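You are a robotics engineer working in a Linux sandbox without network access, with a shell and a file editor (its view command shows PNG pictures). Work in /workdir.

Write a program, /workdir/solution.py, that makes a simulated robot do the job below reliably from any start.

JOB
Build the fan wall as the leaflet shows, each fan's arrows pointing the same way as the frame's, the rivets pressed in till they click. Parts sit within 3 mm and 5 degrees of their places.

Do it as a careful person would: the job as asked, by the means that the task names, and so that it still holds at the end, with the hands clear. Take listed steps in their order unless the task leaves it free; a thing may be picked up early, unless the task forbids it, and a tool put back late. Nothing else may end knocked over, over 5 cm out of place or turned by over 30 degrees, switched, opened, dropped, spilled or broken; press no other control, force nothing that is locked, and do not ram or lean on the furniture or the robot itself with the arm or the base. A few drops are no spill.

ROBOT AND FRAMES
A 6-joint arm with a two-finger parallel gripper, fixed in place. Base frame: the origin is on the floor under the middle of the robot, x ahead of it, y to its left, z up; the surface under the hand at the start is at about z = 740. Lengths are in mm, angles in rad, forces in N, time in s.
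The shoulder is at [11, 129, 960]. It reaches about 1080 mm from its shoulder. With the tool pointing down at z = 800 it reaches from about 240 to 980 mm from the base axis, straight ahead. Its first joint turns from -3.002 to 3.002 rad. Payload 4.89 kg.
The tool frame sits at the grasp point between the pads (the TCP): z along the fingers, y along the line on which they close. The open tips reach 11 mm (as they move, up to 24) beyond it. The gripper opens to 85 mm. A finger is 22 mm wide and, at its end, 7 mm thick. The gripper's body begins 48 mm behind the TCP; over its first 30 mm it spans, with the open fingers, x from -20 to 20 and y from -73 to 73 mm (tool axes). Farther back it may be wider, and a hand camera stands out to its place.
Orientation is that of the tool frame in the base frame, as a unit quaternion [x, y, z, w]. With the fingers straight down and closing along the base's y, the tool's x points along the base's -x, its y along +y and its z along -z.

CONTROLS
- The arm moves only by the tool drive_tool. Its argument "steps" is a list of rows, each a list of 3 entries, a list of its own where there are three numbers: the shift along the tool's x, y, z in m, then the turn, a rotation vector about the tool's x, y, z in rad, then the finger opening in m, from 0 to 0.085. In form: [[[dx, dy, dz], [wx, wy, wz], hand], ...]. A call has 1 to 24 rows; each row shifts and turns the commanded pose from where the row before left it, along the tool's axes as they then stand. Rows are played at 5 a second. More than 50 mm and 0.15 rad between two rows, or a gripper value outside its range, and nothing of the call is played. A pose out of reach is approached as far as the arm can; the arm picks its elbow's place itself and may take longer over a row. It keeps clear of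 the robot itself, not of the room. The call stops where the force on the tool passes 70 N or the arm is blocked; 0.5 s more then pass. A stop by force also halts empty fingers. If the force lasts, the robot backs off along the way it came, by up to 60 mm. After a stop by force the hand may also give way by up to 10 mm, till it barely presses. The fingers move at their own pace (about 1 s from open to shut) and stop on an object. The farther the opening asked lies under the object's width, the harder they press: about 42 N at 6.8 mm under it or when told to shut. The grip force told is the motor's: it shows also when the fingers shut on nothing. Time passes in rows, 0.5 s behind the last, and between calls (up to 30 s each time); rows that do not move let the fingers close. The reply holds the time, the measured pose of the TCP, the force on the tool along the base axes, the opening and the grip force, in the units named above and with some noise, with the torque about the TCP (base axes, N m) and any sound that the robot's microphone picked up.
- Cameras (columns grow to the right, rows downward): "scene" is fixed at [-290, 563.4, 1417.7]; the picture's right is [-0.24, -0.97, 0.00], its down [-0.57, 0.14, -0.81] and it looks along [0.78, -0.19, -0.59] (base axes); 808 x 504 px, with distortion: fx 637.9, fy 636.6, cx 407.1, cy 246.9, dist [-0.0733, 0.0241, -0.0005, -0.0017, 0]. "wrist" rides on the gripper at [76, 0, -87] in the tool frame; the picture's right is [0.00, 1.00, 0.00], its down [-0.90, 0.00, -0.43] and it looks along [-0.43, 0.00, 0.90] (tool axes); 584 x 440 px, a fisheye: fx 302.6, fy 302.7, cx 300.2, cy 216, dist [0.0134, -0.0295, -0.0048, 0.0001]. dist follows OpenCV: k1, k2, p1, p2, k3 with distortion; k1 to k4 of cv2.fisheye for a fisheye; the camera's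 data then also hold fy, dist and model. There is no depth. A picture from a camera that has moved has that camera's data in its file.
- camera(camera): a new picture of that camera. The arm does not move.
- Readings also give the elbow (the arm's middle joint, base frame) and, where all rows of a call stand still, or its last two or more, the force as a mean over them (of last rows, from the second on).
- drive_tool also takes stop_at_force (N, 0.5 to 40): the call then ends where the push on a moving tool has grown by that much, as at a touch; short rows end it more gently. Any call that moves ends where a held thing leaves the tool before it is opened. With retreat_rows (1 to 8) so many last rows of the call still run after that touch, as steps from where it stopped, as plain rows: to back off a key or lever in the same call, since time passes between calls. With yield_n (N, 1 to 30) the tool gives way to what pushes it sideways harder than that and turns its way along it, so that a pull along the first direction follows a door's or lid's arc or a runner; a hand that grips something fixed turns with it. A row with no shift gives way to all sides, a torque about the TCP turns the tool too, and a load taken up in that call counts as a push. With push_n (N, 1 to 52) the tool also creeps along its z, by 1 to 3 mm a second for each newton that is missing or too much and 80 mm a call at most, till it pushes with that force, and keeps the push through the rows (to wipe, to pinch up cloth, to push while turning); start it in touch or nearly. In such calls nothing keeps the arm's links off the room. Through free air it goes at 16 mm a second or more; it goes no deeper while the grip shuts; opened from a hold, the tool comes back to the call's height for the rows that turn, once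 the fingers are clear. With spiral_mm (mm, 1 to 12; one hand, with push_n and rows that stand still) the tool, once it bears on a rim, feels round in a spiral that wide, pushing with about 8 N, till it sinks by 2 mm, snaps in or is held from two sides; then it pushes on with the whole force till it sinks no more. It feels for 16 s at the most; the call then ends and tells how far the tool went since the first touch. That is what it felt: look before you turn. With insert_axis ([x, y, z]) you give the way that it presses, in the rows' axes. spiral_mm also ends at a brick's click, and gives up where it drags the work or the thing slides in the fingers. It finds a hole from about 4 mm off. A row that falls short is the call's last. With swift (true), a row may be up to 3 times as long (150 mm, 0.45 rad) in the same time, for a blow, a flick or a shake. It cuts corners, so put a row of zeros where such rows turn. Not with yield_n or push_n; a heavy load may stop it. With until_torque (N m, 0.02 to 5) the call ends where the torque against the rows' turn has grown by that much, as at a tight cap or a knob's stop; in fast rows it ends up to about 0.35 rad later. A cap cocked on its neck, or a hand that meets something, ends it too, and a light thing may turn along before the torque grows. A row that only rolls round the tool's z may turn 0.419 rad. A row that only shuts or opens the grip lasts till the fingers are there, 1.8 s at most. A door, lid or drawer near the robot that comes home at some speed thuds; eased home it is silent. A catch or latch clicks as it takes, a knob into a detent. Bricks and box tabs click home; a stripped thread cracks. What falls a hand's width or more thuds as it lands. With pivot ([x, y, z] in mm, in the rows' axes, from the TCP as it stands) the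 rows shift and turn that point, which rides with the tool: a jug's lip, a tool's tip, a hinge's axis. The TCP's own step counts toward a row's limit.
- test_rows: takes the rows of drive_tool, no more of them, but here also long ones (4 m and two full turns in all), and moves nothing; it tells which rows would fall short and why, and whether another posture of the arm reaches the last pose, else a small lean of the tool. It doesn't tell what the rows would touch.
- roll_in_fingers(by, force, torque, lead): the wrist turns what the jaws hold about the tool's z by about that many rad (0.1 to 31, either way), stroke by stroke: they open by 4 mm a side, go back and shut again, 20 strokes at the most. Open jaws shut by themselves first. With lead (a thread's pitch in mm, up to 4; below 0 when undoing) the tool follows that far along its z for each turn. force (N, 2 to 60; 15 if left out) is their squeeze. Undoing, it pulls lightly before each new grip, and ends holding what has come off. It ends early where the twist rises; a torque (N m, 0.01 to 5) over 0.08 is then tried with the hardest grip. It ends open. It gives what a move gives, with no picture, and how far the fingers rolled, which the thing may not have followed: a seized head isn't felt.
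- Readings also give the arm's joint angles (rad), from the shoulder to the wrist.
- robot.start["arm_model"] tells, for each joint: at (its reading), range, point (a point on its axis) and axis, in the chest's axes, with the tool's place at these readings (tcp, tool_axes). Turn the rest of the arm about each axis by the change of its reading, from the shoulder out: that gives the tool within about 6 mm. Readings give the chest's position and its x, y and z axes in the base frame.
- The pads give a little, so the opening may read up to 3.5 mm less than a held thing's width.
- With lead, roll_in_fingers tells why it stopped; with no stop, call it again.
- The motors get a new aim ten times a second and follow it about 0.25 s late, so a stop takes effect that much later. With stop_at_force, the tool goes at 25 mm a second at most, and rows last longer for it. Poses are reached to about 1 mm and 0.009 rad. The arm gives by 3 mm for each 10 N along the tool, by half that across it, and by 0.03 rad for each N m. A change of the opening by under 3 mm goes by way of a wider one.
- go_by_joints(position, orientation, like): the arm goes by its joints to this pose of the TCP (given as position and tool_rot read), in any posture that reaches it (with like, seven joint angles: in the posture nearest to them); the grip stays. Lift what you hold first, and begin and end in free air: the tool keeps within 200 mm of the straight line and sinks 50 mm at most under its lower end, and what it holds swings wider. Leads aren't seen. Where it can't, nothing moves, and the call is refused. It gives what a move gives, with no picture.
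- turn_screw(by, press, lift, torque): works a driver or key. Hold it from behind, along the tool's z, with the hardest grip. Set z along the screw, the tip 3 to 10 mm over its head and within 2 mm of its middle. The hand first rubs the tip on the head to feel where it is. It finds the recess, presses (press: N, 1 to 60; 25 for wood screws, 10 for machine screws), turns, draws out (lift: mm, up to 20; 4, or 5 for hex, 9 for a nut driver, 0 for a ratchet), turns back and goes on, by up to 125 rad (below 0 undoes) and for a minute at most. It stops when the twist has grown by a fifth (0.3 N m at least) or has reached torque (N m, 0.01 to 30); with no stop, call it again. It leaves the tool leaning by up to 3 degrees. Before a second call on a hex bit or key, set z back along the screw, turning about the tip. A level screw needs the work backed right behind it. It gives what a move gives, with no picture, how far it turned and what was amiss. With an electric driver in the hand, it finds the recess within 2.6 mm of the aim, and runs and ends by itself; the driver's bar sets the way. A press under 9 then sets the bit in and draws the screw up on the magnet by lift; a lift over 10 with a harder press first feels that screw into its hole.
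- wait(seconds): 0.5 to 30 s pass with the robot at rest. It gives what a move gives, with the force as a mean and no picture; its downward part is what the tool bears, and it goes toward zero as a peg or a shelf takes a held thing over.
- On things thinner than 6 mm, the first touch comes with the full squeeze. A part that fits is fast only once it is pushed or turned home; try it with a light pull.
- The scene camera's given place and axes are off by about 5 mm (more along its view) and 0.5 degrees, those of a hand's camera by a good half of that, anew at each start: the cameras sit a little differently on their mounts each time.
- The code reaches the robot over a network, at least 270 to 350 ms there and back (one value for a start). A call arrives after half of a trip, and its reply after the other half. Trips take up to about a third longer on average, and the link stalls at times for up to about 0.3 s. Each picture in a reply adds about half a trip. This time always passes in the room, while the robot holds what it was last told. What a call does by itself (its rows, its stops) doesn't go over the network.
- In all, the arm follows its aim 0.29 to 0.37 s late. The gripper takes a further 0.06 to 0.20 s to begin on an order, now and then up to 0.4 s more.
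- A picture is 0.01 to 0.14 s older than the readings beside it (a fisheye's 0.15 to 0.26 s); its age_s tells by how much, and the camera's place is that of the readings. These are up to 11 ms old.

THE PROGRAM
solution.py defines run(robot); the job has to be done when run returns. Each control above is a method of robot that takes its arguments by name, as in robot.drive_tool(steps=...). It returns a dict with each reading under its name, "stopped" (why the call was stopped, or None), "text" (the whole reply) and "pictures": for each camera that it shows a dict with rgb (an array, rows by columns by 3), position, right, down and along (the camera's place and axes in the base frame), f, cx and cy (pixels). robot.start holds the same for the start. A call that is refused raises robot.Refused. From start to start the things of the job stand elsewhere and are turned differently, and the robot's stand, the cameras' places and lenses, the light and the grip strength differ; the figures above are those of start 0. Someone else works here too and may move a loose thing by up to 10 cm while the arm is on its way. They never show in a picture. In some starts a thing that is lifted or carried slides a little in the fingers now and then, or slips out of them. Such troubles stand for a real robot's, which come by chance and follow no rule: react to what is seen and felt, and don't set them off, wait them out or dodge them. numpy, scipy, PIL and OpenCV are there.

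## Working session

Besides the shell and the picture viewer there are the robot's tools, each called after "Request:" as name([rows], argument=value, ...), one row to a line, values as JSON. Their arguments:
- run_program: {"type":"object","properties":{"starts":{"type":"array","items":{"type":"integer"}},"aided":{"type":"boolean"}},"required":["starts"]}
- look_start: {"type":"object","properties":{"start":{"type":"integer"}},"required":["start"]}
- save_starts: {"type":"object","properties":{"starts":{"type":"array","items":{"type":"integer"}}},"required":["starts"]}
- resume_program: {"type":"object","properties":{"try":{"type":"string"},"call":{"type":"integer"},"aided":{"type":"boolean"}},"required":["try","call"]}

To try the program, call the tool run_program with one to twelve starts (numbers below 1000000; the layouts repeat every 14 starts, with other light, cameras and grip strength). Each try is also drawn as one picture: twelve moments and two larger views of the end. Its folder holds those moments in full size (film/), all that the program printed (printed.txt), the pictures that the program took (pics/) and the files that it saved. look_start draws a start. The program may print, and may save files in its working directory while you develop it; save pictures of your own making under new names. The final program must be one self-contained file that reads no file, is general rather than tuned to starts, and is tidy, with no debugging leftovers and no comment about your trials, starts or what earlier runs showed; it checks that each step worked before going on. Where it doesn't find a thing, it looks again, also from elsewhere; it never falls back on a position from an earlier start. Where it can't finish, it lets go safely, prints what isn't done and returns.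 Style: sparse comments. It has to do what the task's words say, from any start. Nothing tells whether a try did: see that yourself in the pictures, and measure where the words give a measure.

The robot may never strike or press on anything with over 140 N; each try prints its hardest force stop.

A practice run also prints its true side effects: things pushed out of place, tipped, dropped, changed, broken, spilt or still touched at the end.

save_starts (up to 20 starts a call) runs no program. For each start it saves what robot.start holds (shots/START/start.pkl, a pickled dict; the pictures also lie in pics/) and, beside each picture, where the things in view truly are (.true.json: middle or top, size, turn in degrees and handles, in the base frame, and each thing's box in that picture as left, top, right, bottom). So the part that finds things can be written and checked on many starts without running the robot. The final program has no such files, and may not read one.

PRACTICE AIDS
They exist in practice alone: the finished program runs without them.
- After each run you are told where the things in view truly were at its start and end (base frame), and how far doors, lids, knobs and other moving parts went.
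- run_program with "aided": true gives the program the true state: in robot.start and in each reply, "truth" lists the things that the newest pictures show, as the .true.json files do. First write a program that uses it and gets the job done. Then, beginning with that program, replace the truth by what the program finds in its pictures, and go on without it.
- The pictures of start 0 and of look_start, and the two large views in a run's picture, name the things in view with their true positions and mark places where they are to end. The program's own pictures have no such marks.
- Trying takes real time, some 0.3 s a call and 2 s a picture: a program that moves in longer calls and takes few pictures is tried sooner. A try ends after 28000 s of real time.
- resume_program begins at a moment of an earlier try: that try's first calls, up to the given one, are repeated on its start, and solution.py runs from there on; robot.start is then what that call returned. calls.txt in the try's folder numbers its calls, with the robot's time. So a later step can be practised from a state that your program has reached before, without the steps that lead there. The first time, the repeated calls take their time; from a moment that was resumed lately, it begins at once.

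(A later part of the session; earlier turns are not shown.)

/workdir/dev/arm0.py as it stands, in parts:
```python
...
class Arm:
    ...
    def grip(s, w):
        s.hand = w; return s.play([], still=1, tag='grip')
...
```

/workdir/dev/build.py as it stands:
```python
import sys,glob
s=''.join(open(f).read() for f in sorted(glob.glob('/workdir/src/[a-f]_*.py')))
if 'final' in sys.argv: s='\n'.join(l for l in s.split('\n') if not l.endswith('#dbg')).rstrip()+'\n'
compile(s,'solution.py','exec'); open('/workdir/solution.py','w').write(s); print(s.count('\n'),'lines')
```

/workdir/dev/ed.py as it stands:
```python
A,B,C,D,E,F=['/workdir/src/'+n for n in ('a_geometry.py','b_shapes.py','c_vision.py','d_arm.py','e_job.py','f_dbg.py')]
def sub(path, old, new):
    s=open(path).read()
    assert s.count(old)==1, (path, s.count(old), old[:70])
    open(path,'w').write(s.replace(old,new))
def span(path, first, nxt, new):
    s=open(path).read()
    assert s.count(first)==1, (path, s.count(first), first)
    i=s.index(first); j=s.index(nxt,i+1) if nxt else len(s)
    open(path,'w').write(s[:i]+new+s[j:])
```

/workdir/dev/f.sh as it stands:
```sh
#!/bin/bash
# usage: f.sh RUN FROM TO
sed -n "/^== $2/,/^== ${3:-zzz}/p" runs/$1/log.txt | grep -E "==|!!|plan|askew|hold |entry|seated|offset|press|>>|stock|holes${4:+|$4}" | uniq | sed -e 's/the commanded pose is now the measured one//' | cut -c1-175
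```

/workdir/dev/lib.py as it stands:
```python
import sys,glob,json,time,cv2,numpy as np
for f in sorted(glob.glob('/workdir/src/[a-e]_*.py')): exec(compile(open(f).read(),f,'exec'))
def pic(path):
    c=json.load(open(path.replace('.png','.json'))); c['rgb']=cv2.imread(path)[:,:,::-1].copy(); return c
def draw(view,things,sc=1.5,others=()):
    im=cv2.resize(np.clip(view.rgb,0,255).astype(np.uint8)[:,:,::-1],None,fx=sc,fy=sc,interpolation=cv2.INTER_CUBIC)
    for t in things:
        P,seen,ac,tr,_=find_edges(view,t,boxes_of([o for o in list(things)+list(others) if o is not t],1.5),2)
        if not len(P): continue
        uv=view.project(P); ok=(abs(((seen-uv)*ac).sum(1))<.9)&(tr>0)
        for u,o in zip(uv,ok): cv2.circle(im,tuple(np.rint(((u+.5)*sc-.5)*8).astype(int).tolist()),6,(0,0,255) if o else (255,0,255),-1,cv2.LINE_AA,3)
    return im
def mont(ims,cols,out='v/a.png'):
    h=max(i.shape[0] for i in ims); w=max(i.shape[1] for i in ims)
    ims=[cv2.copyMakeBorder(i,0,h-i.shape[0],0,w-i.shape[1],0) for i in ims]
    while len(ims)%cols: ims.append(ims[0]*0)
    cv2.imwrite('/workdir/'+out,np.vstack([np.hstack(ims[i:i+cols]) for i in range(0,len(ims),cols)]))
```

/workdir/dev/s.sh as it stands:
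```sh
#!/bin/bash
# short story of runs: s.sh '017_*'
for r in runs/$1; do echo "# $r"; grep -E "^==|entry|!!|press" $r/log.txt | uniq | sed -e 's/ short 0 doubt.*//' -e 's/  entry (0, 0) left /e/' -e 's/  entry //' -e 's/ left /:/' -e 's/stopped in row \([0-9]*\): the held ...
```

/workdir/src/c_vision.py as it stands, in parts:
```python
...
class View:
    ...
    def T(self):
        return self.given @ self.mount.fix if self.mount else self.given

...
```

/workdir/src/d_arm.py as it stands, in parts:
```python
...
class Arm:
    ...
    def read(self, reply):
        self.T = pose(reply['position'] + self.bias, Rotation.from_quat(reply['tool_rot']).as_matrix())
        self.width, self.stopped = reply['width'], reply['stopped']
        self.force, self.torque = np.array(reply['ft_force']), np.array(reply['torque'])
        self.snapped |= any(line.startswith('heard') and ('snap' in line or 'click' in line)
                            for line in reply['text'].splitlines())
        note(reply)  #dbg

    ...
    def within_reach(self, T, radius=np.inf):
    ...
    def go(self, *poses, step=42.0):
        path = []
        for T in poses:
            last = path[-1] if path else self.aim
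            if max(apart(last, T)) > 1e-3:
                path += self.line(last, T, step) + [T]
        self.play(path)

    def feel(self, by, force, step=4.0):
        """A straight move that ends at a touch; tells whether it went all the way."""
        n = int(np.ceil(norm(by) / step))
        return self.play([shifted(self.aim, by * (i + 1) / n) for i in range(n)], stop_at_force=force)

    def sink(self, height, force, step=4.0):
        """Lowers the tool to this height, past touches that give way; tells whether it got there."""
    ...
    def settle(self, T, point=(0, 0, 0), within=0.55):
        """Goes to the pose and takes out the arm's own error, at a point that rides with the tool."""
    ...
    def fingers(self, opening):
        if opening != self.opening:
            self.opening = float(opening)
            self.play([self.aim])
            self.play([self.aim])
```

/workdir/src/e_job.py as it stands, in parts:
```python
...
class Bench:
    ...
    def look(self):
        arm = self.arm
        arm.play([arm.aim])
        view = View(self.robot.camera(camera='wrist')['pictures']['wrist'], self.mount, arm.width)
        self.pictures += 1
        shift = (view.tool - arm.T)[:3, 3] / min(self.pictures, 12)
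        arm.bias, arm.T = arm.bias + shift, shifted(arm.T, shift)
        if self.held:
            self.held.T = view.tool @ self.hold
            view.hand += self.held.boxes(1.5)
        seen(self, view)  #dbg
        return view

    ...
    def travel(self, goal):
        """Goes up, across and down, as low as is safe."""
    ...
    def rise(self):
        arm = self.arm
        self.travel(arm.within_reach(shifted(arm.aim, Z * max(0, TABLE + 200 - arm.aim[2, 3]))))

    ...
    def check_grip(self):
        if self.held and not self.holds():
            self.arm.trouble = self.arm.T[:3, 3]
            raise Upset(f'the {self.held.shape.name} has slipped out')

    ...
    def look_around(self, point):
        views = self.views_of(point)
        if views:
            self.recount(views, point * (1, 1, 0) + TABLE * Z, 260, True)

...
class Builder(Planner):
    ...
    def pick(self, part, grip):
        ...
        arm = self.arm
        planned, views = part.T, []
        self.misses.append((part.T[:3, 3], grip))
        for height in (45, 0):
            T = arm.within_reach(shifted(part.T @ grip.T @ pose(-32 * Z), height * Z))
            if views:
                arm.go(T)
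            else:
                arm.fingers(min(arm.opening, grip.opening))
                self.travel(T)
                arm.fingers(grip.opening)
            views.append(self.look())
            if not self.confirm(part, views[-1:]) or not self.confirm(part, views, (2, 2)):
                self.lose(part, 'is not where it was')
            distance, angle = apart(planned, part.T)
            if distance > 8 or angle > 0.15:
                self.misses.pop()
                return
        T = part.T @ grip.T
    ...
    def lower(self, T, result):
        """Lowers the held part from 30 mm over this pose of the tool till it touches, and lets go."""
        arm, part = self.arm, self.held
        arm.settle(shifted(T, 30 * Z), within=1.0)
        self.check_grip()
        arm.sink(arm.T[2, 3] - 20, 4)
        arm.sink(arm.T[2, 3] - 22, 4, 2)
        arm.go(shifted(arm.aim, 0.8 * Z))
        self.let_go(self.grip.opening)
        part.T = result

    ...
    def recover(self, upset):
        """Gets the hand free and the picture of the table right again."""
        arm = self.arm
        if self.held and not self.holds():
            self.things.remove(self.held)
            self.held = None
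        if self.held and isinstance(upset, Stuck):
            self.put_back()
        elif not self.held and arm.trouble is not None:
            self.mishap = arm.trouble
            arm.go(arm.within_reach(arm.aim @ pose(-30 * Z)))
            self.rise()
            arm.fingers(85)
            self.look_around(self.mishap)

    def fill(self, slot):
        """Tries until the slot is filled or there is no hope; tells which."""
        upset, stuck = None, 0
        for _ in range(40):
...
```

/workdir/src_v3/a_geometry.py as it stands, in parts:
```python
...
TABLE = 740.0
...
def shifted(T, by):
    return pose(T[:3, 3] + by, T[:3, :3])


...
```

```bash
cd /workdir; grep -n -B12 -A14 "hold fan.*q0.35" runs/018_start31/log.txt | cut -c1-190; grep -n -B6 -A3 "no clear way" runs/018_start29/log.txt | head -40 | cut -c1-190
```

```text
880-    2  at [309.0, 834.0, 790.3] err [-0.8, 0.3, -1.3] [3.1, 4.1, -4.1] F [0.0, 0.0, 0.1] M [0.0, 3.0, 1.0] w 85.3
881-    8 {'stop_at_force': 7} at [290.8, 841.3, 768.1] err [0.5, -0.0, -2.0] [3.1, 4.1, -4.1] F [-0.7, 0.1, -0.2] M [-1.0, 3.0, -3.0] w 85.3
882-    2  at [287.0, 842.4, 768.2] err [-0.5, 0.3, -1.2] [3.1, 4.1, -4.1] F [-0.1, 0.3, -0.4] M [1.0, 1.0, -1.0] w 85.3
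883-    1  at [288.2, 841.6, 767.3] err [-0.2, -0.2, -1.4] [3.1, 4.1, -4.1] F [-0.5, -0.1, 0.8] M [-1.0, 2.0, -1.0] w 85.3
884-  grasp 79.9 80
885-    5 {'stop_at_force': 25} at [288.7, 841.5, 788.4] err [0.3, -0.3, -0.3] [2.8, 2.3, -4.3] F [0.9, 0.6, -1.0] M [2.0, -4.0, 0.0] w 79.9
886-== fan 3
887-  carry 23 heights [32, 36, 36, 36, 35, 35, 35, 35, 34, 34, 34, 33, 33, 32, 32, 32, 32, 33, 33, 34, 34, 42, 45] to [277.2, 807.1, 833.5]
888-    24  at [276.9, 806.9, 835.3] err [-0.3, -0.2, 1.8] [2.0, 2.2, -0.7] F [0.6, -0.7, 3.8] M [-2.0, 8.0, -3.0] w 79.2
889-    1  at [277.0, 807.0, 835.3] err [-0.1, -0.1, 1.8] [2.0, 2.3, -0.7] F [-2.1, -0.9, 5.7] M [-4.0, 7.0, -4.0] w 79.2
890-    2  at [277.0, 807.0, 835.3] err [-0.1, -0.1, 1.8] [3.3, 2.3, 2.5] F [-2.2, -1.5, 5.7] M [-1.0, 8.0, -2.0] w 79.2
891-  look 113 t 1534.9 w 79.2
892:  hold fan(90) q0.35 [280.1, 813.5, 827.1] truth[-0.3, -0.7, -47.1] tilt 90 shift [1.0, -0.6, -1.2] 0
893-    2  at [277.5, 808.1, 826.2] err [0.3, 0.9, 9.5] [14.0, -6.6, 4.3] F [1.5, -1.4, 18.5] M [2.0, -11.0, 12.0] w 79.7
894-    1  at [277.2, 807.8, 820.1] err [0.3, 1.3, 9.5] [18.7, -8.7, 3.6] F [1.1, 1.3, 18.0] M [17.0, -6.0, 7.0] w 79.7
895-    1  at [277.2, 807.6, 819.8] err [0.3, 1.6, 10.2] [18.7, -8.7, 3.6] F [0.1, 2.2, 19.4] M [13.0, -14.0, 10.0] w 79.7
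896-    5 {'stop_at_force': 4} at [277.2, 807.4, 815.5] err [0.3, 1.4, 25.9] [5.7, -2.5, 5.2] F [-0.2, -0.7, 0.3] M [0.0, 0.0, 0.0] w 79.7
897-    4 {'stop_at_force': 4} at [276.7, 806.2, 814.9] err [-0.2, 0.1, 25.3] [5.7, -2.5, 5.2] F [0.4, 0.9, 0.8] M [13.0, -8.0, 0.0] w 79.7
898-    11 {'stop_at_force': 4} at [276.7, 806.0, 814.8] err [-0.2, -0.0, 32.1] [8.3, -2.9, 5.4] F [-0.6, 0.6, 0.9] M [9.0, -2.0, -1.0] w 79.7
899-    2  at [276.4, 806.0, 815.1] err [-0.5, -0.0, 9.6] [-4.1, 1.2, -3.2] F [-1.3, -1.2, -1.0] M [-4.0, 0.0, -3.0] w 79.7
900-    2  at [272.1, 792.7, 829.9] err [0.0, -0.1, 10.2] [-1.0, 0.1, -2.0] F [0.2, 0.2, 0.3] M [-1.0, 1.0, 0.0] w 85.3
901-== fan 3
902-  plan fan(90) q0.73 [280.2, 815.3, 780.0] truth[-0.5, -2.6, 0.1] tilt 90 w 38 cost 1.5 z [0.8, -0.3, -0.5] [220.2, 815.3, 780.0]
903-  travel 0 short 0.0 to [225.6, 835.0, 858.5]
904-   >> ['stopped in row 7: the held thing left the tool; the commanded pose is now the measured one']
905-    24  at [266.0, 797.9, 898.9] err [38.4, -35.2, 14.3] [1579.4, 722.1, -855.2] F [-0.4, -0.4, 0.6] M [-3.0, -5.0, -3.0] w 58.3
906-!! stopped in row 7: the held thing left the tool; the commanded pose is now the measured one
643-    11 {'stop_at_force': 4} at [122.3, 848.9, 789.1] err [-0.2, -0.1, 12.0] [1.4, 1.6, -4.9] F [0.2, 0.5, 0.6] M [-8.0, -4.0, -2.0] w 80.3
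644-    6 {'stop_at_force': 4} at [122.3, 848.8, 789.0] err [-0.1, -0.2, 11.9] [1.4, 1.6, -4.9] F [0.2, 1.0, 0.5] M [-7.0, -4.0, 1.0] w 80.3
645-    2  at [122.3, 848.8, 789.5] err [-0.2, -0.2, -0.3] [2.2, 1.6, -3.1] F [0.3, -0.9, -2.1] M [5.0, -2.0, -1.0] w 80.3
646-    3  at [136.7, 850.0, 804.0] err [0.2, -0.6, 0.1] [2.2, 1.6, -3.1] F [0.0, -0.4, 0.3] M [2.0, -2.0, 3.0] w 85.0
647-== fan 3
648-  plan fan(0) q0.84 [113.0, 848.3, 780.0] truth[-0.3, -0.0, 45.0] tilt 0 w 38 cost 0.0 z [0.0, 0.0, -1.0] None
649:!! no clear way
650-== fan 3
651-  plan fan(0) q0.84 [113.0, 848.3, 780.0] truth[-0.3, -0.0, 45.0] tilt 0 w 38 cost 0.7 z [-0.0, 0.2, -1.0] None
652:!! no clear way
653-== fan 3
654-  plan fan(0) q0.84 [113.0, 848.3, 780.0] truth[-0.3, -0.0, 45.0] tilt 0 w 38 cost 0.0 z [0.0, 0.0, -1.0] None
655:!! no clear way
656-== fan 3
657-  plan fan(0) q0.84 [113.0, 848.3, 780.0] truth[-0.3, -0.0, 45.0] tilt 0 w 38 cost 0.7 z [-0.0, 0.2, -1.0] None
658:!! no clear way
```

```bash
cd /workdir; cp -r src src_v4; python - <<'EOF'
exec(open('dev/ed.py').read())
sub(E, """                arm.fingers(min(arm.opening, grip.opening))
                self.travel(T)
""", """                if grip.opening < arm.opening:
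                    self.rise()
                    arm.fingers(grip.opening)
                self.travel(T)
""")
sub(E, """        arm = self.arm
        self.travel(arm.within_reach(shifted(arm.aim, Z * max(0, TABLE + 200 - arm.aim[2, 3]))))
""", """        arm = self.arm
        goal = arm.within_reach(shifted(arm.aim, Z * max(0, TABLE + 200 - arm.aim[2, 3])))
        try:
            self.travel(goal)
        except Stuck:
            arm.feel((goal - arm.aim)[:3, 3], 10)
""")
sub(E, """        \"\"\"Lowers the held part from 30 mm over this pose of the tool till it touches, and lets go.\"\"\"
        arm, part = self.arm, self.held
        arm.settle(shifted(T, 30 * Z), within=1.0)
        self.check_grip()
        arm.sink(arm.T[2, 3] - 20, 4)
        arm.sink(arm.T[2, 3] - 22, 4, 2)
""", """        \"\"\"Lowers the held part from 45 mm over this pose of the tool till it touches, and lets go.\"\"\"
        arm, part = self.arm, self.held
        arm.settle(shifted(T, 45 * Z), within=1.0)
        self.check_grip()
        if arm.sink(T[2, 3] + 10, 4):
            arm.sink(T[2, 3] - 12, 4, 2)
""")
sub(E, """            self.look_around(self.mishap)

""", """            self.look_around(self.mishap)
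        elif not self.held:
            self.rise()

""")
EOF
python dev/build.py; grep -n "def feel" -A5 src/d_arm.py
```

```text
1856 lines
107:    def feel(self, by, force, step=4.0):
108-        """A straight move that ends at a touch; tells whether it went all the way."""
109-        n = int(np.ceil(norm(by) / step))
110-        return self.play([shifted(self.aim, by * (i + 1) / n) for i in range(n)], stop_at_force=force)
111-
112-    def sink(self, height, force, step=4.0):
```

Request:
run_program(starts=[43,45,38,39,40,41,42,49], aided=true)

```text
start 43: the program ran to its end; ended at 1033 s after 567 calls; force stops 0; side effects: none; picture: runs/019_start43/film.png
truly, at the start (base frame, mm): fan frame middle [460.0, 620.0, 787.0], turned 134.0 degrees; bay fan middle [526.0, 755.0, 780.0], turned 28.0 degrees; finger guard middle [694.0, 499.0, 794.0], turned -58.0 degrees; bay fan middle [263.0, 873.0, 780.0], turned -1.0 degrees; finger guard middle [732.0, 523.0, 794.0], turned -58.0 degrees; bay fan middle [394.0, 961.0, 780.0], turned -166.0 degrees; finger guard middle [770.0, 547.0, 794.0], turned -58.0 degrees; top rail middle [415.0, 509.0, 758.0], turned -40.0 degrees; push rivet middle [922.0, 545.0, 748.0], turned 173.0 degrees; push rivet middle [582.0, 645.0, 748.0], turned -64.0 degrees; push rivet middle [621.0, 452.0, 748.0], turned 39.0 degrees; push rivet middle [710.0, 390.0, 748.0], turned -27.0 degrees; rivet holder middle [661.0, 308.0, 753.0], turned -45.0 degrees
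truly, at the end (base frame, mm): fan frame middle [461.0, 621.0, 787.0], turned 134.0 degrees; bay fan middle [521.0, 543.0, 784.0], turned 134.0 degrees; finger guard middle [540.0, 561.0, 792.0], turned -46.0 degrees; bay fan middle [453.0, 612.0, 784.0], turned 135.0 degrees; finger guard middle [472.0, 630.0, 792.0], turned -46.0 degrees; bay fan middle [384.0, 683.0, 784.0], turned 134.0 degrees; finger guard middle [402.0, 700.0, 792.0], turned -46.0 degrees; top rail middle [453.0, 612.0, 843.0], turned -46.0 degrees; push rivet middle [349.0, 717.0, 831.0], turned 90.0 degrees; push rivet middle [418.0, 647.0, 831.0], turned 134.0 degrees; push rivet middle [555.0, 507.0, 831.0], turned 137.0 degrees; push rivet middle [487.0, 577.0, 831.0], turned 153.0 degrees; leaflet middle [717.0, 818.0, 873.0], turned -47.0 degrees

start 45: the program ran to its end; ended at 1013 s after 520 calls; force stops 0; side effects: none; picture: runs/019_start45/film.png
truly, at the start (base frame, mm): fan frame middle [554.0, 512.0, 787.0], turned -45.0 degrees; bay fan middle [493.0, 855.0, 780.0], turned -15.0 degrees; finger guard middle [761.0, 292.0, 794.0], turned -32.0 degrees; bay fan middle [269.0, 595.0, 780.0], turned 39.0 degrees; finger guard middle [785.0, 330.0, 794.0], turned -32.0 degrees; bay fan middle [368.0, 737.0, 780.0], turned 136.0 degrees; finger guard middle [809.0, 368.0, 794.0], turned -32.0 degrees; top rail middle [430.0, 417.0, 758.0], turned 138.0 degrees; push rivet middle [955.0, 426.0, 748.0], turned 157.0 degrees; push rivet middle [829.0, 467.0, 748.0], turned -116.0 degrees; push rivet middle [804.0, 176.0, 748.0], turned -51.0 degrees; push rivet middle [572.0, 273.0, 748.0], turned 178.0 degrees
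truly, at the end (base frame, mm): fan frame middle [554.0, 512.0, 787.0], turned -45.0 degrees; bay fan middle [632.0, 452.0, 784.0], turned -45.0 degrees; finger guard middle [475.0, 571.0, 792.0], turned -45.0 degrees; bay fan middle [493.0, 591.0, 784.0], turned -45.0 degrees; finger guard middle [544.0, 502.0, 792.0], turned -45.0 degrees; bay fan middle [563.0, 521.0, 784.0], turned -45.0 degrees; finger guard middle [614.0, 433.0, 792.0], turned -45.0 degrees; top rail middle [562.0, 521.0, 843.0], turned 135.0 degrees; push rivet middle [667.0, 417.0, 831.0], turned 146.0 degrees; push rivet middle [528.0, 555.0, 831.0], turned 113.0 degrees; push rivet middle [597.0, 486.0, 831.0], turned 154.0 degrees; push rivet middle [459.0, 624.0, 831.0], turned 139.0 degrees; guard rack middle [785.0, 330.0, 749.0], turned -32.0 degrees; rivet holder middle [696.0, 202.0, 753.0], turned -45.0 degrees; leaflet middle [810.0, 705.0, 873.0], turned -42.0 degrees

start 38: the program ran to its end; ended at 3032 s after 1399 calls; force stops 0; side effects: fw rivet2 on the floor; picture: runs/019_start38/film.png
truly, at the start (base frame, mm): fan frame middle [545.0, 483.0, 787.0], turned 119.0 degrees; bay fan middle [276.0, 794.0, 780.0], turned 50.0 degrees; finger guard middle [714.0, 196.0, 794.0], turned -52.0 degrees; bay fan middle [292.0, 490.0, 780.0], turned 34.0 degrees; finger guard middle [750.0, 224.0, 794.0], turned -52.0 degrees; bay fan middle [243.0, 656.0, 780.0], turned -75.0 degrees; finger guard middle [786.0, 251.0, 794.0], turned -52.0 degrees; top rail middle [460.0, 344.0, 758.0], turned -37.0 degrees; push rivet middle [625.0, 149.0, 748.0], turned 49.0 degrees; push rivet middle [798.0, 419.0, 748.0], turned 49.0 degrees; push rivet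 middle [804.0, 149.0, 748.0], turned -66.0 degrees; push rivet middle [897.0, 64.0, 748.0], turned 89.0 degrees; rivet holder middle [696.0, 131.0, 753.0], turned -45.0 degrees
truly, at the end (base frame, mm): fan frame middle [544.0, 483.0, 787.0], turned 119.0 degrees; bay fan middle [583.0, 392.0, 784.0], turned 119.0 degrees; finger guard middle [605.0, 405.0, 792.0], turned -60.0 degrees; bay fan middle [534.0, 477.0, 784.0], turned 120.0 degrees; finger guard middle [557.0, 490.0, 792.0], turned -60.0 degrees; bay fan middle [485.0, 563.0, 784.0], turned 120.0 degrees; finger guard middle [509.0, 576.0, 792.0], turned -60.0 degrees; top rail middle [534.0, 477.0, 843.0], turned -60.0 degrees; push rivet middle [510.0, 520.0, 831.0], turned 91.0 degrees; push rivet middle [606.0, 349.0, 831.0], turned 165.0 degrees; push rivet middle [558.0, 435.0, 831.0], turned 114.0 degrees; leaflet middle [839.0, 590.0, 873.0], turned -51.0 degrees
the top rail stopped in row 8: the held thing left th
rivet 1 stopped in row 8: the held thing left th
rivet 3 stopped in row 8: the held thing left th
rivet 4 no rivet can be taken
rivet 4 no rivet can be taken
rivet 4 no rivet can be taken
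rivet 4 no rivet can be taken
Not done: rivet 4

start 39: the program did not end by itself; ended at 100 s after 50 calls; force stops 0; side effects: none; picture: runs/019_start39/film.png
truly, at the start (base frame, mm): fan frame middle [601.0, 695.0, 787.0], turned -38.0 degrees; bay fan middle [320.0, 859.0, 780.0], turned -63.0 degrees; finger guard middle [753.0, 422.0, 794.0], turned -52.0 degrees; bay fan middle [444.0, 887.0, 780.0], turned 170.0 degrees; finger guard middle [788.0, 450.0, 794.0], turned -52.0 degrees; bay fan middle [268.0, 746.0, 780.0], turned -154.0 degrees; finger guard middle [823.0, 478.0, 794.0], turned -52.0 degrees; top rail middle [496.0, 532.0, 758.0], turned -50.0 degrees; push rivet middle [930.0, 595.0, 748.0], turned -133.0 degrees; push rivet middle [760.0, 539.0, 748.0], turned -43.0 degrees; push rivet middle [673.0, 249.0, 748.0], turned -178.0 degrees; push rivet middle [859.0, 356.0, 748.0], turned 44.0 degrees
truly, at the end (base frame, mm): fan frame middle [601.0, 695.0, 787.0], turned -38.0 degrees; bay fan middle [320.0, 859.0, 780.0], turned -63.0 degrees; finger guard middle [753.0, 422.0, 794.0], turned -52.0 degrees; bay fan middle [444.0, 887.0, 780.0], turned 170.0 degrees; finger guard middle [788.0, 450.0, 794.0], turned -52.0 degrees; finger guard middle [823.0, 478.0, 794.0], turned -52.0 degrees; top rail middle [496.0, 532.0, 758.0], turned -50.0 degrees; push rivet middle [930.0, 595.0, 748.0], turned -133.0 degrees; push rivet middle [760.0, 539.0, 748.0], turned -43.0 degrees; push rivet middle [673.0, 249.0, 748.0], turned -178.0 degrees; push rivet middle [859.0, 356.0, 748.0], turned 44.0 degrees; leaflet middle [734.0, 915.0, 873.0], turned -57.0 degrees; guard rack middle [788.0, 450.0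, 749.0], turned -52.0 degrees; rivet holder middle [697.0, 343.0, 753.0], turned -45.0 degrees

start 40: the program ran to its end; ended at 1576 s after 842 calls; force stops 0; side effects: none; picture: runs/019_start40/film.png
truly, at the start (base frame, mm): fan frame middle [508.0, 585.0, 787.0], turned -41.0 degrees; bay fan middle [272.0, 531.0, 780.0], turned 121.0 degrees; finger guard middle [782.0, 278.0, 794.0], turned -40.0 degrees; bay fan middle [403.0, 891.0, 780.0], turned 73.0 degrees; finger guard middle [811.0, 312.0, 794.0], turned -40.0 degrees; bay fan middle [175.0, 768.0, 780.0], turned -17.0 degrees; finger guard middle [840.0, 347.0, 794.0], turned -40.0 degrees; top rail middle [468.0, 362.0, 758.0], turned -50.0 degrees; push rivet middle [390.0, 547.0, 748.0], turned -107.0 degrees; push rivet middle [759.0, 222.0, 748.0], turned 161.0 degrees; push rivet middle [967.0, 397.0, 748.0], turned 171.0 degrees; push rivet middle [563.0, 390.0, 748.0], turned 50.0 degrees
truly, at the end (base frame, mm): fan frame middle [508.0, 585.0, 787.0], turned -41.0 degrees; bay fan middle [515.0, 595.0, 784.0], turned -41.0 degrees; finger guard middle [425.0, 638.0, 792.0], turned -41.0 degrees; bay fan middle [589.0, 530.0, 784.0], turned -41.0 degrees; finger guard middle [498.0, 574.0, 792.0], turned -41.0 degrees; bay fan middle [442.0, 659.0, 784.0], turned -41.0 degrees; finger guard middle [572.0, 510.0, 792.0], turned -41.0 degrees; top rail middle [515.0, 594.0, 843.0], turned -41.0 degrees; push rivet middle [479.0, 626.0, 831.0], turned -152.0 degrees; push rivet middle [405.0, 691.0, 831.0], turned 138.0 degrees; push rivet middle [626.0, 498.0, 831.0], turned -175.0 degrees; push rivet middle [553.0, 562.0, 831.0], turned 22.0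 degrees; leaflet middle [737.0, 767.0, 873.0], turned -39.0 degrees; guard rack middle [811.0, 312.0, 749.0], turned -40.0 degrees; rivet holder middle [697.0, 202.0, 753.0], turned -45.0 degrees
guard 2 stopped in row 7: the held thing left th
rivet 1 the rivet is not where it was
rivet 2 rivet 2 is out of reach
rivet 2 stopped in row 1: the held thing left th
rivet 2 stopped in row 6: the held thing left th
rivet 3 stopped in row 8: the held thing left th
rivet 4 the rivet is not where it was

start 41: the program ran to its end; ended at 1038 s after 542 calls; force stops 0; side effects: none; picture: runs/019_start41/film.png
truly, at the start (base frame, mm): fan frame middle [499.0, 526.0, 787.0], turned 149.0 degrees; bay fan middle [208.0, 832.0, 780.0], turned 96.0 degrees; finger guard middle [719.0, 312.0, 794.0], turned -22.0 degrees; bay fan middle [129.0, 631.0, 780.0], turned 139.0 degrees; finger guard middle [737.0, 353.0, 794.0], turned -22.0 degrees; bay fan middle [229.0, 679.0, 780.0], turned -161.0 degrees; finger guard middle [754.0, 395.0, 794.0], turned -22.0 degrees; top rail middle [341.0, 462.0, 758.0], turned -38.0 degrees; push rivet middle [311.0, 388.0, 748.0], turned -131.0 degrees; push rivet middle [581.0, 166.0, 748.0], turned -76.0 degrees; push rivet middle [517.0, 324.0, 748.0], turned 81.0 degrees; push rivet middle [475.0, 272.0, 748.0], turned 156.0 degrees; rivet holder middle [626.0, 202.0, 753.0], turned -45.0 degrees; guard rack middle [737.0, 353.0, 749.0], turned -22.0 degrees
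truly, at the end (base frame, mm): fan frame middle [498.0, 525.0, 787.0], turned 149.0 degrees; bay fan middle [408.0, 567.0, 784.0], turned 148.0 degrees; finger guard middle [423.0, 589.0, 792.0], turned -31.0 degrees; bay fan middle [575.0, 464.0, 784.0], turned 148.0 degrees; finger guard middle [590.0, 487.0, 792.0], turned -32.0 degrees; bay fan middle [492.0, 515.0, 784.0], turned 149.0 degrees; finger guard middle [506.0, 538.0, 792.0], turned -31.0 degrees; top rail middle [493.0, 515.0, 843.0], turned -31.0 degrees; push rivet middle [534.0, 490.0, 831.0], turned 160.0 degrees; push rivet middle [367.0, 592.0, 831.0], turned 132.0 degrees; push rivet middle [450.0, 541.0, 831.0], turned 120.0 degrees; push rivet middle [618.0, 438.0, 831.0], turned 146.0 degrees; leaflet middle [732.0, 690.0, 873.0], turned -50.0 degrees
fan 2 stopped in row 13: the held thing left t
fan 3 stopped in row 12: the held thing left t

start 42: the program ran to its end; ended at 1081 s after 590 calls; force stops 0; side effects: none; picture: runs/019_start42/film.png
truly, at the start (base frame, mm): fan frame middle [498.0, 481.0, 787.0], turned -42.0 degrees; bay fan middle [258.0, 613.0, 780.0], turned -109.0 degrees; finger guard middle [750.0, 186.0, 794.0], turned -21.0 degrees; bay fan middle [470.0, 725.0, 780.0], turned 57.0 degrees; finger guard middle [766.0, 228.0, 794.0], turned -21.0 degrees; bay fan middle [530.0, 622.0, 780.0], turned -30.0 degrees; finger guard middle [782.0, 270.0, 794.0], turned -21.0 degrees; top rail middle [388.0, 399.0, 758.0], turned -50.0 degrees; push rivet middle [549.0, 248.0, 748.0], turned -109.0 degrees; push rivet middle [569.0, 174.0, 748.0], turned -168.0 degrees; push rivet middle [717.0, 411.0, 748.0], turned 71.0 degrees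; push rivet middle [893.0, 369.0, 748.0], turned 105.0 degrees
truly, at the end (base frame, mm): fan frame middle [498.0, 482.0, 787.0], turned -42.0 degrees; bay fan middle [506.0, 490.0, 784.0], turned -42.0 degrees; finger guard middle [415.0, 535.0, 792.0], turned -42.0 degrees; bay fan middle [579.0, 425.0, 784.0], turned -42.0 degrees; finger guard middle [489.0, 471.0, 792.0], turned -42.0 degrees; bay fan middle [433.0, 555.0, 784.0], turned -42.0 degrees; finger guard middle [562.0, 406.0, 792.0], turned -42.0 degrees; top rail middle [505.0, 490.0, 843.0], turned -42.0 degrees; push rivet middle [396.0, 588.0, 831.0], turned 154.0 degrees; push rivet middle [543.0, 458.0, 831.0], turned 155.0 degrees; push rivet middle [470.0, 523.0, 831.0], turned 148.0 degrees; push rivet middle [616.0, 393.0, 831.0], turned 153.0 degrees; guard rack middle [766.0, 228.0, 749.0], turned -21.0 degrees; rivet holder middle [661.0, 166.0, 753.0], turned -45.0 degrees; leaflet middle [769.0, 641.0, 873.0], turned -41.0 degrees
the top rail stopped in row 8: the held thing left th

start 49: the program ran to its end; ended at 1027 s after 574 calls; force stops 0; side effects: none; picture: runs/019_start49/film.png
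truly, at the start (base frame, mm): fan frame middle [452.0, 577.0, 787.0], turned -45.0 degrees; bay fan middle [178.0, 735.0, 780.0], turned 149.0 degrees; finger guard middle [674.0, 352.0, 794.0], turned -42.0 degrees; bay fan middle [283.0, 759.0, 780.0], turned -153.0 degrees; finger guard middle [705.0, 385.0, 794.0], turned -42.0 degrees; bay fan middle [301.0, 864.0, 780.0], turned 131.0 degrees; finger guard middle [735.0, 418.0, 794.0], turned -42.0 degrees; top rail middle [266.0, 499.0, 758.0], turned -43.0 degrees; push rivet middle [506.0, 228.0, 748.0], turned 73.0 degrees; push rivet middle [559.0, 356.0, 748.0], turned 136.0 degrees; push rivet middle [782.0, 261.0, 748.0], turned 128.0 degrees; push rivet middle [618.0, 420.0, 748.0], turned 150.0 degrees; rivet holder middle [590.0, 237.0, 753.0], turned -45.0 degrees
truly, at the end (base frame, mm): fan frame middle [451.0, 577.0, 787.0], turned -45.0 degrees; bay fan middle [460.0, 586.0, 784.0], turned -45.0 degrees; finger guard middle [372.0, 636.0, 792.0], turned -45.0 degrees; bay fan middle [390.0, 655.0, 784.0], turned -45.0 degrees; finger guard middle [441.0, 567.0, 792.0], turned -45.0 degrees; bay fan middle [529.0, 516.0, 784.0], turned -45.0 degrees; finger guard middle [511.0, 497.0, 792.0], turned -45.0 degrees; top rail middle [459.0, 586.0, 843.0], turned -45.0 degrees; push rivet middle [356.0, 690.0, 831.0], turned 130.0 degrees; push rivet middle [425.0, 620.0, 831.0], turned 165.0 degrees; push rivet middle [495.0, 551.0, 831.0], turned 167.0 degrees; push rivet middle [564.0, 482.0, 831.0], turned 122.0 degrees; guard rack middle [705.0, 385.0, 749.0], turned -42.0 degrees; leaflet middle [685.0, 720.0, 873.0], turned -32.0 degrees; rivet holder middle [590.0, 237.0, 753.0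], turned -45.0 degrees
```

```bash
cd /workdir; dev/s.sh '019_*'; ls runs/019_start39; cat runs/019_start39/printed.txt | tail -20; tail -5 runs/019_start39/log.txt | cut -c1-200; tail -5 runs/019_start39/calls.txt | cut -c1-200
```

```text
# runs/019_start38
|f1 e-0.1 |f1 |f2 e-0.3 |f2 |f3 e-0.1 |f3 |g1 e-0.5 |g1 |g2 e-0.4 |g2 |g3 e-0.1 |g3 |ttop rail !! stopped in row 8: the held thing:the tool; the commanded  |ttop rail e-5.0 |ttop rail |r1 !! stopped in row 8: the held thing:the tool; the commanded  |r1 e-0.4 |r1 p:-0.6 |r2 e-0.1 |r2 p:-0.5 |r3 !! stopped in row 8: the held thing:the tool; the commanded  |r3 e-0.2 |r3 p:-0.7 |r4 !! no rivet can be taken |r4 !! no rivet can be taken |r4 !! no rivet can be taken |r4 !! no rivet can be taken 
# runs/019_start39

# runs/019_start40
|f1 e-0.4 |f1 |f2 e-0.6 |f2 |f3 e-0.5 |f3 |g1 e-0.6 |g1 |g2 !! stopped in row 7: the held thing:the tool; the commanded  |g2 e-1.2 |g2 |g3 e-0.8 |g3 |ttop rail e0.2 |ttop rail |r1 !! the rivet is not where it was |r1 e-0.1 |r1 p:-0.8 |r2 !! rivet 2 is out of reach |r2 !! stopped in row 1: the held thing:the tool; the commanded  |r2 !! stopped in row 6: the held thing:the tool; the commanded  |r2 e8.4 (-1.4, 0):11.2 (1.4, 0):1.1 |r2 p:-0.8 |r3 !! stopped in row 8: the held thing:the tool; the commanded  |r3 e-0.0 |r3 p:-0.5 |r4 !! the rivet is not where it was |r4 e0.5 |r4 p:-0.4 
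# runs/019_start41
|f1 e-0.1 |f1 |f2 !! stopped in row 13: the held thing:the tool; the commanded |f2 e-0.5 |f2 |f3 !! stopped in row 12: the held thing:the tool; the commanded |f3 e-0.2 |f3 |g1 e-0.5 |g1 |g2 e-0.4 |g2 |g3 e-0.8 |g3 |ttop rail e0.4 |ttop rail |r1 e0.2 |r1 p:-0.5 |r2 e0.0 |r2 p:-0.7 |r3 e-0.1 |r3 p:-0.6 |r4 e12.4 (-1.4, 0):12.5 (1.4, 0):12.7 e0.2 |r4 p:-0.6 
# runs/019_start42
|f1 e-0.3 |f1 |f2 e-0.2 |f2 |f3 e0.2 |f3 |g1 e-0.9 |g1 |g2 e-0.7 |g2 |g3 e-0.2 |g3 |ttop rail !! stopped in row 8: the held thing:the tool; the commanded  |ttop rail e0.6 |ttop rail |r1 e-0.2 |r1 p:-0.6 |r2 e0.1 |r2 p:-0.8 |r3 e0.4 |r3 p:-0.7 |r4 e0.7 |r4 p:-0.7 
# runs/019_start43
|f1 e-0.0 |f1 |f2 e-0.3 |f2 |f3 e-0.1 |f3 |g1 e-0.3 |g1 |g2 e-0.6 |g2 |g3 e-0.5 |g3 |ttop rail e0.3 |ttop rail |r1 e0.5 |r1 p:-0.9 |r2 e0.6 |r2 p:-0.6 |r3 e-0.4 |r3 p:-0.8 |r4 e-0.2 |r4 p:-0.5 
# runs/019_start45
|f1 e-0.1 |f1 |f2 e-0.3 |f2 |f3 e-0.8 |f3 |g1 e-0.7 |g1 |g2 e-1.0 |g2 |g3 e-0.7 |g3 |ttop rail e-0.1 |ttop rail |r1 e-0.4 |r1 p:-0.8 |r2 e11.4 (-1.4, 0):11.0 (1.4, 0):0.4 |r2 p:-0.7 |r3 e-0.1 |r3 p:-0.7 |r4 e0.9 |r4 p:-0.5 
# runs/019_start49
|f1 e-0.0 |f1 |f2 e0.0 |f2 |f3 e0.0 |f3 |g1 e-0.6 |g1 |g2 e-0.4 |g2 |g3 e-0.1 |g3 |ttop rail e0.2 |ttop rail |r1 e-0.5 |r1 p:-1.0 |r2 e-0.4 |r2 p:-0.8 |r3 e-0.3 |r3 p:-0.7 |r4 e0.1 |r4 p:-0.8 
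calls.txt
film
film.png
log.txt
looks.pkl
pics
printed.txt
solution.py
  stock top rail(0) q0.87 [496.4, 530.6, 758.0] truth[-0.4, 0.3, 0.0] tilt 0
  stock fan(0) q0.97 [444.3, 886.2, 780.0] truth[-0.4, -0.3, 0.1] tilt 0
  stock fan(0) q0.99 [268.7, 745.1, 780.0] truth[-0.7, -0.2, 0.1] tilt 0
  stock fan(0) q0.95 [320.1, 858.1, 780.0] truth[-0.2, -0.2, 0.1] tilt 0
  stock rack(0) q0.70 [788.2, 448.8, 749.5] truth[-0.3, 0.1, -0.4] tilt 0
46 93.6 s camera
47 97.2 s drive_tool
48 98.5 s drive_tool
49 99.6 s drive_tool
50 99.9 s camera
```

```bash
cd /workdir; dev/f.sh 019_start38 "rivet 1" "" "carry|stock" | head -70
```

```text
== rivet 1
  holes top rail(0) q0.94 [532.0, 477.2, 843.0] truth[0.0, -0.5, 0.0] tilt 0 off [0.5, 0.5, -0.0]
  plan rivet(90) q0.89 [802.3, 147.5, 748.5] truth[0.7, 1.3, -0.4] tilt 90 w 17 cost 0.0 z [0.5, 0.2, -0.8] None
== rivet 1
  carry 30 heights [33, 33, 33, 32, 32, 32, 34, 35, 37, 38, 39, 40, 41, 42, 43, 43, 43, 46, 46, 46, 46, 46, 46, 50, 75, 96, 122, 119, 116, 115] to [588.9, 340.0, 894.8]
   >> ['heard: thud, thud', 'stopped in row 8: the held thing left the tool; ']
!! stopped in row 8: the held thing left the tool; 
  askew rivet(askew 78) q0.33 [795.5, 417.2, 751.3] truth[1.5, 1.7, -3.2] tilt 90
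== rivet 1
  holes top rail(0) q0.96 [532.2, 477.5, 843.0] truth[-0.1, -0.7, 0.1] tilt 0 off [-0.0, 0.2, -0.0]
  plan rivet(90) q0.71 [795.8, 417.7, 748.5] truth[1.3, 1.2, -0.4] tilt 90 w 17 cost 2.0 z [-0.0, 0.0, -1.0] [803.4, 382.5, 748.5]
== rivet 1
  holes top rail(0) q0.94 [532.0, 477.3, 843.0] truth[-0.0, -0.4, 0.1] tilt 0 off [0.1, -0.1, -0.0]
  plan rivet(90) q0.71 [796.3, 388.4, 748.5] truth[-3.3, -5.6, -0.4] tilt 90 w 17 cost 1.0 z [-0.4, 0.3, -0.9] None
== rivet 1
  carry 22 heights [87, 87, 80, 53, 33, 33, 33, 33, 38, 46, 53, 67, 76, 79, 88, 96, 111, 111, 121, 119, 110, 102] to [588.1, 339.5, 892.9]
  hold rivet(0) q0.83 [606.5, 349.6, 873.2] truth[0.5, 0.3, 0.9] tilt 0 shift [0.7, 0.1, 0.9] -1
  offset 0.0 top rail(0) q0.78 [531.3, 477.0, 842.5] truth[0.7, -0.2, 0.6] tilt 0 58.07439135614949 off [-0.7, -0.2, -0.5]
  entry (0, 0) left -0.4 short 0 doubt 1.0
== rivet 1
   >> ['heard: snap']
  press 8 left -0.6 True
== rivet 2
  holes top rail(0) q0.96 [532.1, 477.0, 843.0] truth[-0.1, -0.2, 0.1] tilt 0 off [-0.4, -0.0, -0.0]
  plan rivet(90) q0.76 [895.9, 63.8, 748.5] truth[0.1, 0.1, -0.4] tilt 90 w 17 cost 2.0 z [0.0, -0.0, -1.0] [905.1, 62.8, 748.5]
== rivet 2
  carry 13 heights [32, 32, 32, 32, 32, 32, 32, 32, 32, 32, 32, 47, 48] to [905.1, 62.6, 815.0]
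== rivet 2
  holes top rail(0) q0.96 [532.3, 476.9, 843.0] truth[-0.3, -0.1, 0.1] tilt 0 off [0.1, 0.0, 0.0]
  plan rivet(90) q0.76 [903.1, 71.8, 748.5] truth[1.0, -0.0, 0.6] tilt 90 w 17 cost 0.0 z [-0.1, 0.6, -0.8] None
== rivet 2
  carry 25 heights [33, 33, 33, 33, 32, 32, 32, 32, 32, 32, 33, 33, 33, 33, 33, 47, 72, 97, 115, 121, 127, 127, 127, 142, 138] to [543.6, 421.1, 893.9]
  hold rivet(0) q0.88 [558.6, 434.4, 875.0] truth[0.4, 0.4, 0.1] tilt 0 shift [0.8, 0.0, -0.8] 0
  offset 0.0 top rail(0) q0.67 [532.1, 476.8, 842.6] truth[-0.1, 0.0, 0.4] tilt 0 50.292710233395304 off [-0.3, -0.1, -0.4]
  entry (0, 0) left -0.1 short 0 doubt 0.2
== rivet 2
   >> ['heard: snap']
  press 8 left -0.5 True
== rivet 3
  holes top rail(0) q0.82 [533.1, 477.4, 843.0] truth[-0.1, 0.4, 0.1] tilt 0 off [-0.1, -0.9, 0.0]
  plan rivet(90) q0.68 [623.8, 148.9, 748.5] truth[0.2, -0.0, -0.4] tilt 90 w 11 cost 2.5 z [0.3, 0.4, -0.9] [570.7, 202.6, 748.5]
== rivet 3
  carry 6 heights [52, 52, 52, 52, 52, 52] to [562.0, 192.0, 817.1]
== rivet 3
  holes top rail(0) q0.83 [532.9, 477.6, 843.0] truth[0.1, 0.2, 0.1] tilt 0 off [0.1, -0.1, 0.0]
  plan rivet(90) q0.68 [563.8, 208.8, 748.5] truth[2.2, 1.0, 0.6] tilt 90 w 17 cost 0.0 z [-0.4, 0.4, -0.8] None
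== rivet 3
  carry 21 heights [33, 32, 33, 34, 34, 34, 33, 33, 47, 72, 97, 122, 133, 133, 133, 133, 146, 146, 147, 147, 140] to [489.6, 515.0, 894.4]
   >> ['stopped in row 8: the held thing left the tool; ']
!! stopped in row 8: the held thing left the tool; 
  stock rivet(90) q0.82 [567.4, 208.6, 748.5] truth[0.7, 0.2, 0.6] tilt 90
== rivet 3
  holes top rail(0) q0.87 [533.2, 477.6, 843.0] truth[-0.1, 0.3, 0.1] tilt 0 off [-0.0, -0.1, 0.0]
  plan rivet(90) q0.82 [567.4, 208.6, 748.5] truth[0.7, 0.2, 0.6] tilt 90 w 17 cost 0.0 z [-0.4, 0.4, -0.8] None
== rivet 3
  carry 21 heights [33, 33, 51, 50, 49, 36, 33, 33, 33, 33, 33, 33, 33, 59, 85, 111, 121, 127, 132, 145, 138] to [490.2, 515.0, 894.1]
  hold rivet(0) q0.77 [508.8, 519.8, 874.7] truth[1.2, 0.1, 0.4] tilt 0 shift [0.3, 0.2, -0.7] 0
  offset 0.0 top rail(0) q0.66 [532.3, 477.5, 843.0] truth[0.7, 0.3, 0.1] tilt 0 42.27252482753827 off [-0.9, -0.1, 0.0]
  entry (0, 0) left -0.2 short 0 doubt 0.0
== rivet 3
   >> ['heard: snap']
  press 8 left -0.7 True
== rivet 4
  askew rivet(askew 39) q0.15 [550.1, 412.1, 854.4] truth[6.9, 22.7, -23.3] tilt 0
  askew rivet(askew 77) q0.46 [586.3, 344.1, 847.5] truth[18.7, 4.7, -16.4] tilt 0
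  askew rivet(askew 89) q0.53 [774.3, 280.5, 746.8] truth[-169.2, 68.3, 84.3] tilt 0
  askew rivet(askew 101) q0.45 [490.3, 508.0, 848.2] truth[18.7, 11.8, -17.2] tilt 0
  askew rivet(askew 159) q0.55 [773.4, 286.9, 759.4] truth[-168.4, 61.8, 71.7] tilt 0
  askew rivet(askew 177) q0.14 [416.2, 606.5, 755.6] truth[92.8, -86.7, 75.5] tilt 0
  askew rivet(askew 76) q0.71 [725.0, 656.4, 859.8] truth[-215.9, -136.6, -28.7] tilt 0
```

```bash
cd /workdir; ls -la --time-style=full-iso runs/019_start39 runs/019_start39/pics | cut -c24-120 | tail -42; for r in runs/019_*; do echo $r $(stat -c %y $r/solution.py | cut -c12-19) $(stat -c %y $r/log.txt | cut -c12-19) $(stat -c %y $r/film.png | cut -c12-19); done; cat runs/019_start39/printed.txt; free -m
```

```text
nt    4096 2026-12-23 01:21:46.327092840 +0000 film
nt 1635541 1970-01-01 00:00:00.000000000 +0000 film.png
nt    4277 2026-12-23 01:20:19.367096745 +0000 log.txt
nt   26389 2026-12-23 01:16:36.435106757 +0000 looks.pkl
nt    4096 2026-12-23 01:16:36.288738225 +0000 pics
nt       0 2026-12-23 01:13:45.747114422 +0000 printed.txt
nt   92292 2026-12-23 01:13:45.187494885 +0000 solution.py



t   4096 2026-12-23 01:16:36.288738225 +0000 .
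t   4096 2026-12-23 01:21:46.443092835 +0000 ..
t    275 1970-01-01 00:00:00.000000000 +0000 000_scene.json
t 564844 1970-01-01 00:00:00.000000000 +0000 000_scene.png
t    269 1970-01-01 00:00:00.000000000 +0000 000_wrist.json
t 338516 1970-01-01 00:00:00.000000000 +0000 000_wrist.png
t    275 1970-01-01 00:00:00.000000000 +0000 001_scene.json
t 564837 1970-01-01 00:00:00.000000000 +0000 001_scene.png
t    271 1970-01-01 00:00:00.000000000 +0000 006_wrist.json
t 330042 1970-01-01 00:00:00.000000000 +0000 006_wrist.png
t    273 1970-01-01 00:00:00.000000000 +0000 011_wrist.json
t 332221 1970-01-01 00:00:00.000000000 +0000 011_wrist.png
t    272 1970-01-01 00:00:00.000000000 +0000 016_wrist.json
t 331840 1970-01-01 00:00:00.000000000 +0000 016_wrist.png
t    274 1970-01-01 00:00:00.000000000 +0000 021_wrist.json
t 351740 1970-01-01 00:00:00.000000000 +0000 021_wrist.png
t    272 1970-01-01 00:00:00.000000000 +0000 026_wrist.json
t 372506 1970-01-01 00:00:00.000000000 +0000 026_wrist.png
t    272 1970-01-01 00:00:00.000000000 +0000 031_wrist.json
t 359818 1970-01-01 00:00:00.000000000 +0000 031_wrist.png
t    274 1970-01-01 00:00:00.000000000 +0000 036_wrist.json
t 353134 1970-01-01 00:00:00.000000000 +0000 036_wrist.png
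t    277 1970-01-01 00:00:00.000000000 +0000 042_wrist.json
t 372826 1970-01-01 00:00:00.000000000 +0000 042_wrist.png
t    273 1970-01-01 00:00:00.000000000 +0000 047_wrist.json
t 372159 1970-01-01 00:00:00.000000000 +0000 047_wrist.png
t    275 1970-01-01 00:00:00.000000000 +0000 052_wrist.json
t 368445 1970-01-01 00:00:00.000000000 +0000 052_wrist.png
t    272 1970-01-01 00:00:00.000000000 +0000 057_wrist.json
t 359663 1970-01-01 00:00:00.000000000 +0000 057_wrist.png
t    271 1970-01-01 00:00:00.000000000 +0000 062_wrist.json
t 367996 1970-01-01 00:00:00.000000000 +0000 062_wrist.png
runs/019_start38 01:13:15 02:15:32 00:00:00
runs/019_start39 01:13:45 01:20:19 00:00:00
runs/019_start40 01:13:14 01:44:46 00:00:00
runs/019_start41 01:13:50 01:36:10 00:00:00
runs/019_start42 01:13:18 01:35:59 00:00:00
runs/019_start43 01:13:49 01:35:04 00:00:00
runs/019_start45 01:13:47 01:35:09 00:00:00
runs/019_start49 01:13:18 01:35:18 00:00:00
               total        used        free      shared  buff/cache   available
Mem:            3984         245        3829          13          66        3739
Swap:              0           0           0
```

```bash
cd /workdir; grep -n -B12 -A3 "thud, thud" runs/019_start38/log.txt | cut -c1-220; cat dev/show.py; ls dev
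```

```text
405-    3  at [767.4, 132.5, 794.2] err [-0.4, -0.2, 0.2] [2.6, -1.1, 0.5] F [-0.5, 0.3, 0.5] M [-3.0, 0.0, 0.0] w 32.2
406-  look 48 t 634.1 w 32.2
407-  confirm rivet(90) q0.92 [802.9, 148.5, 748.5] truth[0.1, 0.3, -0.4] tilt 90 moved 0.3 
408-  confirm rivet(90) q0.93 [802.8, 148.4, 748.5] truth[0.2, 0.4, -0.4] tilt 90 moved 0.1 
409-    2  at [776.3, 135.7, 781.0] err [-0.4, -1.3, 0.3] [2.5, -1.1, -1.2] F [-1.0, 1.0, -0.1] M [-3.0, 1.0, 0.0] w 32.2
410-    4 {'stop_at_force': 7} at [784.5, 140.8, 769.2] err [0.4, -0.5, 0.0] [2.5, -1.1, -1.2] F [0.4, 0.4, 0.2] M [-2.0, 3.0, -1.0] w 32.2
411-    2  at [784.4, 140.7, 767.2] err [0.1, -0.1, -0.6] [2.5, -1.1, -1.2] F [-0.5, -0.4, 0.3] M [1.0, 2.0, 5.0] w 32.2
412-  grasp 16.7 17
413-    5 {'stop_at_force': 25} at [783.3, 141.5, 787.6] err [-1.0, 0.7, -0.3] [2.5, -1.1, -1.2] F [-0.3, -0.4, 0.4] M [-1.0, 0.0, -3.0] w 16.7
414-== rivet 1
415-  carry 30 heights [33, 33, 33, 32, 32, 32, 34, 35, 37, 38, 39, 40, 41, 42, 43, 43, 43, 46, 46, 46, 46, 46, 46, 50, 75, 96, 122, 119, 116, 115] to [588.9, 340.0, 894.8]
416-    24  at [708.4, 219.8, 820.2] err [0.7, -0.4, 1.1] [-1.9, 1.0, 0.4] F [-0.7, -0.6, 0.0] M [0.0, -1.0, 2.0] w 16.7
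417:   >> ['heard: thud, thud', 'stopped in row 8: the held thing left the tool; the commanded pose is now the measured one']
418-    8  at [588.3, 340.8, 896.8] err [-0.5, 0.8, -0.3] [0.1, 5.1, -1.0] F [-0.4, 0.6, -0.9] M [0.0, 1.0, -3.0] w 0.0
419-!! stopped in row 8: the held thing left the tool; the commanded pose is now the measured one
420-    2  at [568.4, 327.6, 914.5] err [1.4, -1.2, 0.3] [0.0, 0.0, 0.0] F [0.5, -0.6, 0.2] M [1.0, 2.0, -2.0] w 0.0
exec(open('/workdir/dev/lib.py').read())
import pickle
SH={s.name:s for s in (FRAME,FAN,GUARD,RAIL,RIVET,RACK,HOLDER,LEAFLET)}
def load(d):
    L=[]; f=open(d+'/looks.pkl','rb')
    while True:
        try: L.append(pickle.load(f))
        except EOFError: break
    F=[p for p in sorted(glob.glob(d+'/pics/*wrist.png'),key=lambda p:int(p.split('/')[-1].split('_')[0])) if '/000_' not in p]
    return L,F
def state(d,n):
    L,F=load(d); l=L[n-1]; m=Mount(); m.fix=l['fix']; v=View(pic(F[n-1]),m,l['w'])
    T=[Thing(SH[x[0]] if isinstance(x[0],str) else RESTS[x[0]].shape,x[1],len(x)>3 and x[3]) for x in l['things']]
    for t,x in zip(T,l['things']): t.slot=x[2] and next(y for y in SLOTS if y.name==x[2])
    return v,T,l
if __name__=='__main__':
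    sc=float(sys.argv[1]); ims=[]; d=None; raw=False
    for a in sys.argv[2:]:
        if a=='raw': raw=True; continue
        if not a.isdigit(): d=glob.glob('runs/'+a)[0]; continue
        v,T,l=state(d,int(a)); im=draw(v,[] if raw else T,sc); cv2.putText(im,d[5:]+' '+a,(5,15),0,.5,(0,255,255),1); ims.append(im)
    mont(ims,min(len(ims),int(3.3/sc)))
arm0.py
askew.py
base.py
build.py
cover.py
crop.py
ed.py
f.sh
fake.py
holds.py
lib.py
m1.py
m2.py
m3.py
m4.py
m5.py
m6.py
mont.py
plan.py
s.sh
show.py
t1.py
t2.py
tools.py
truth.py
zoom.py
```

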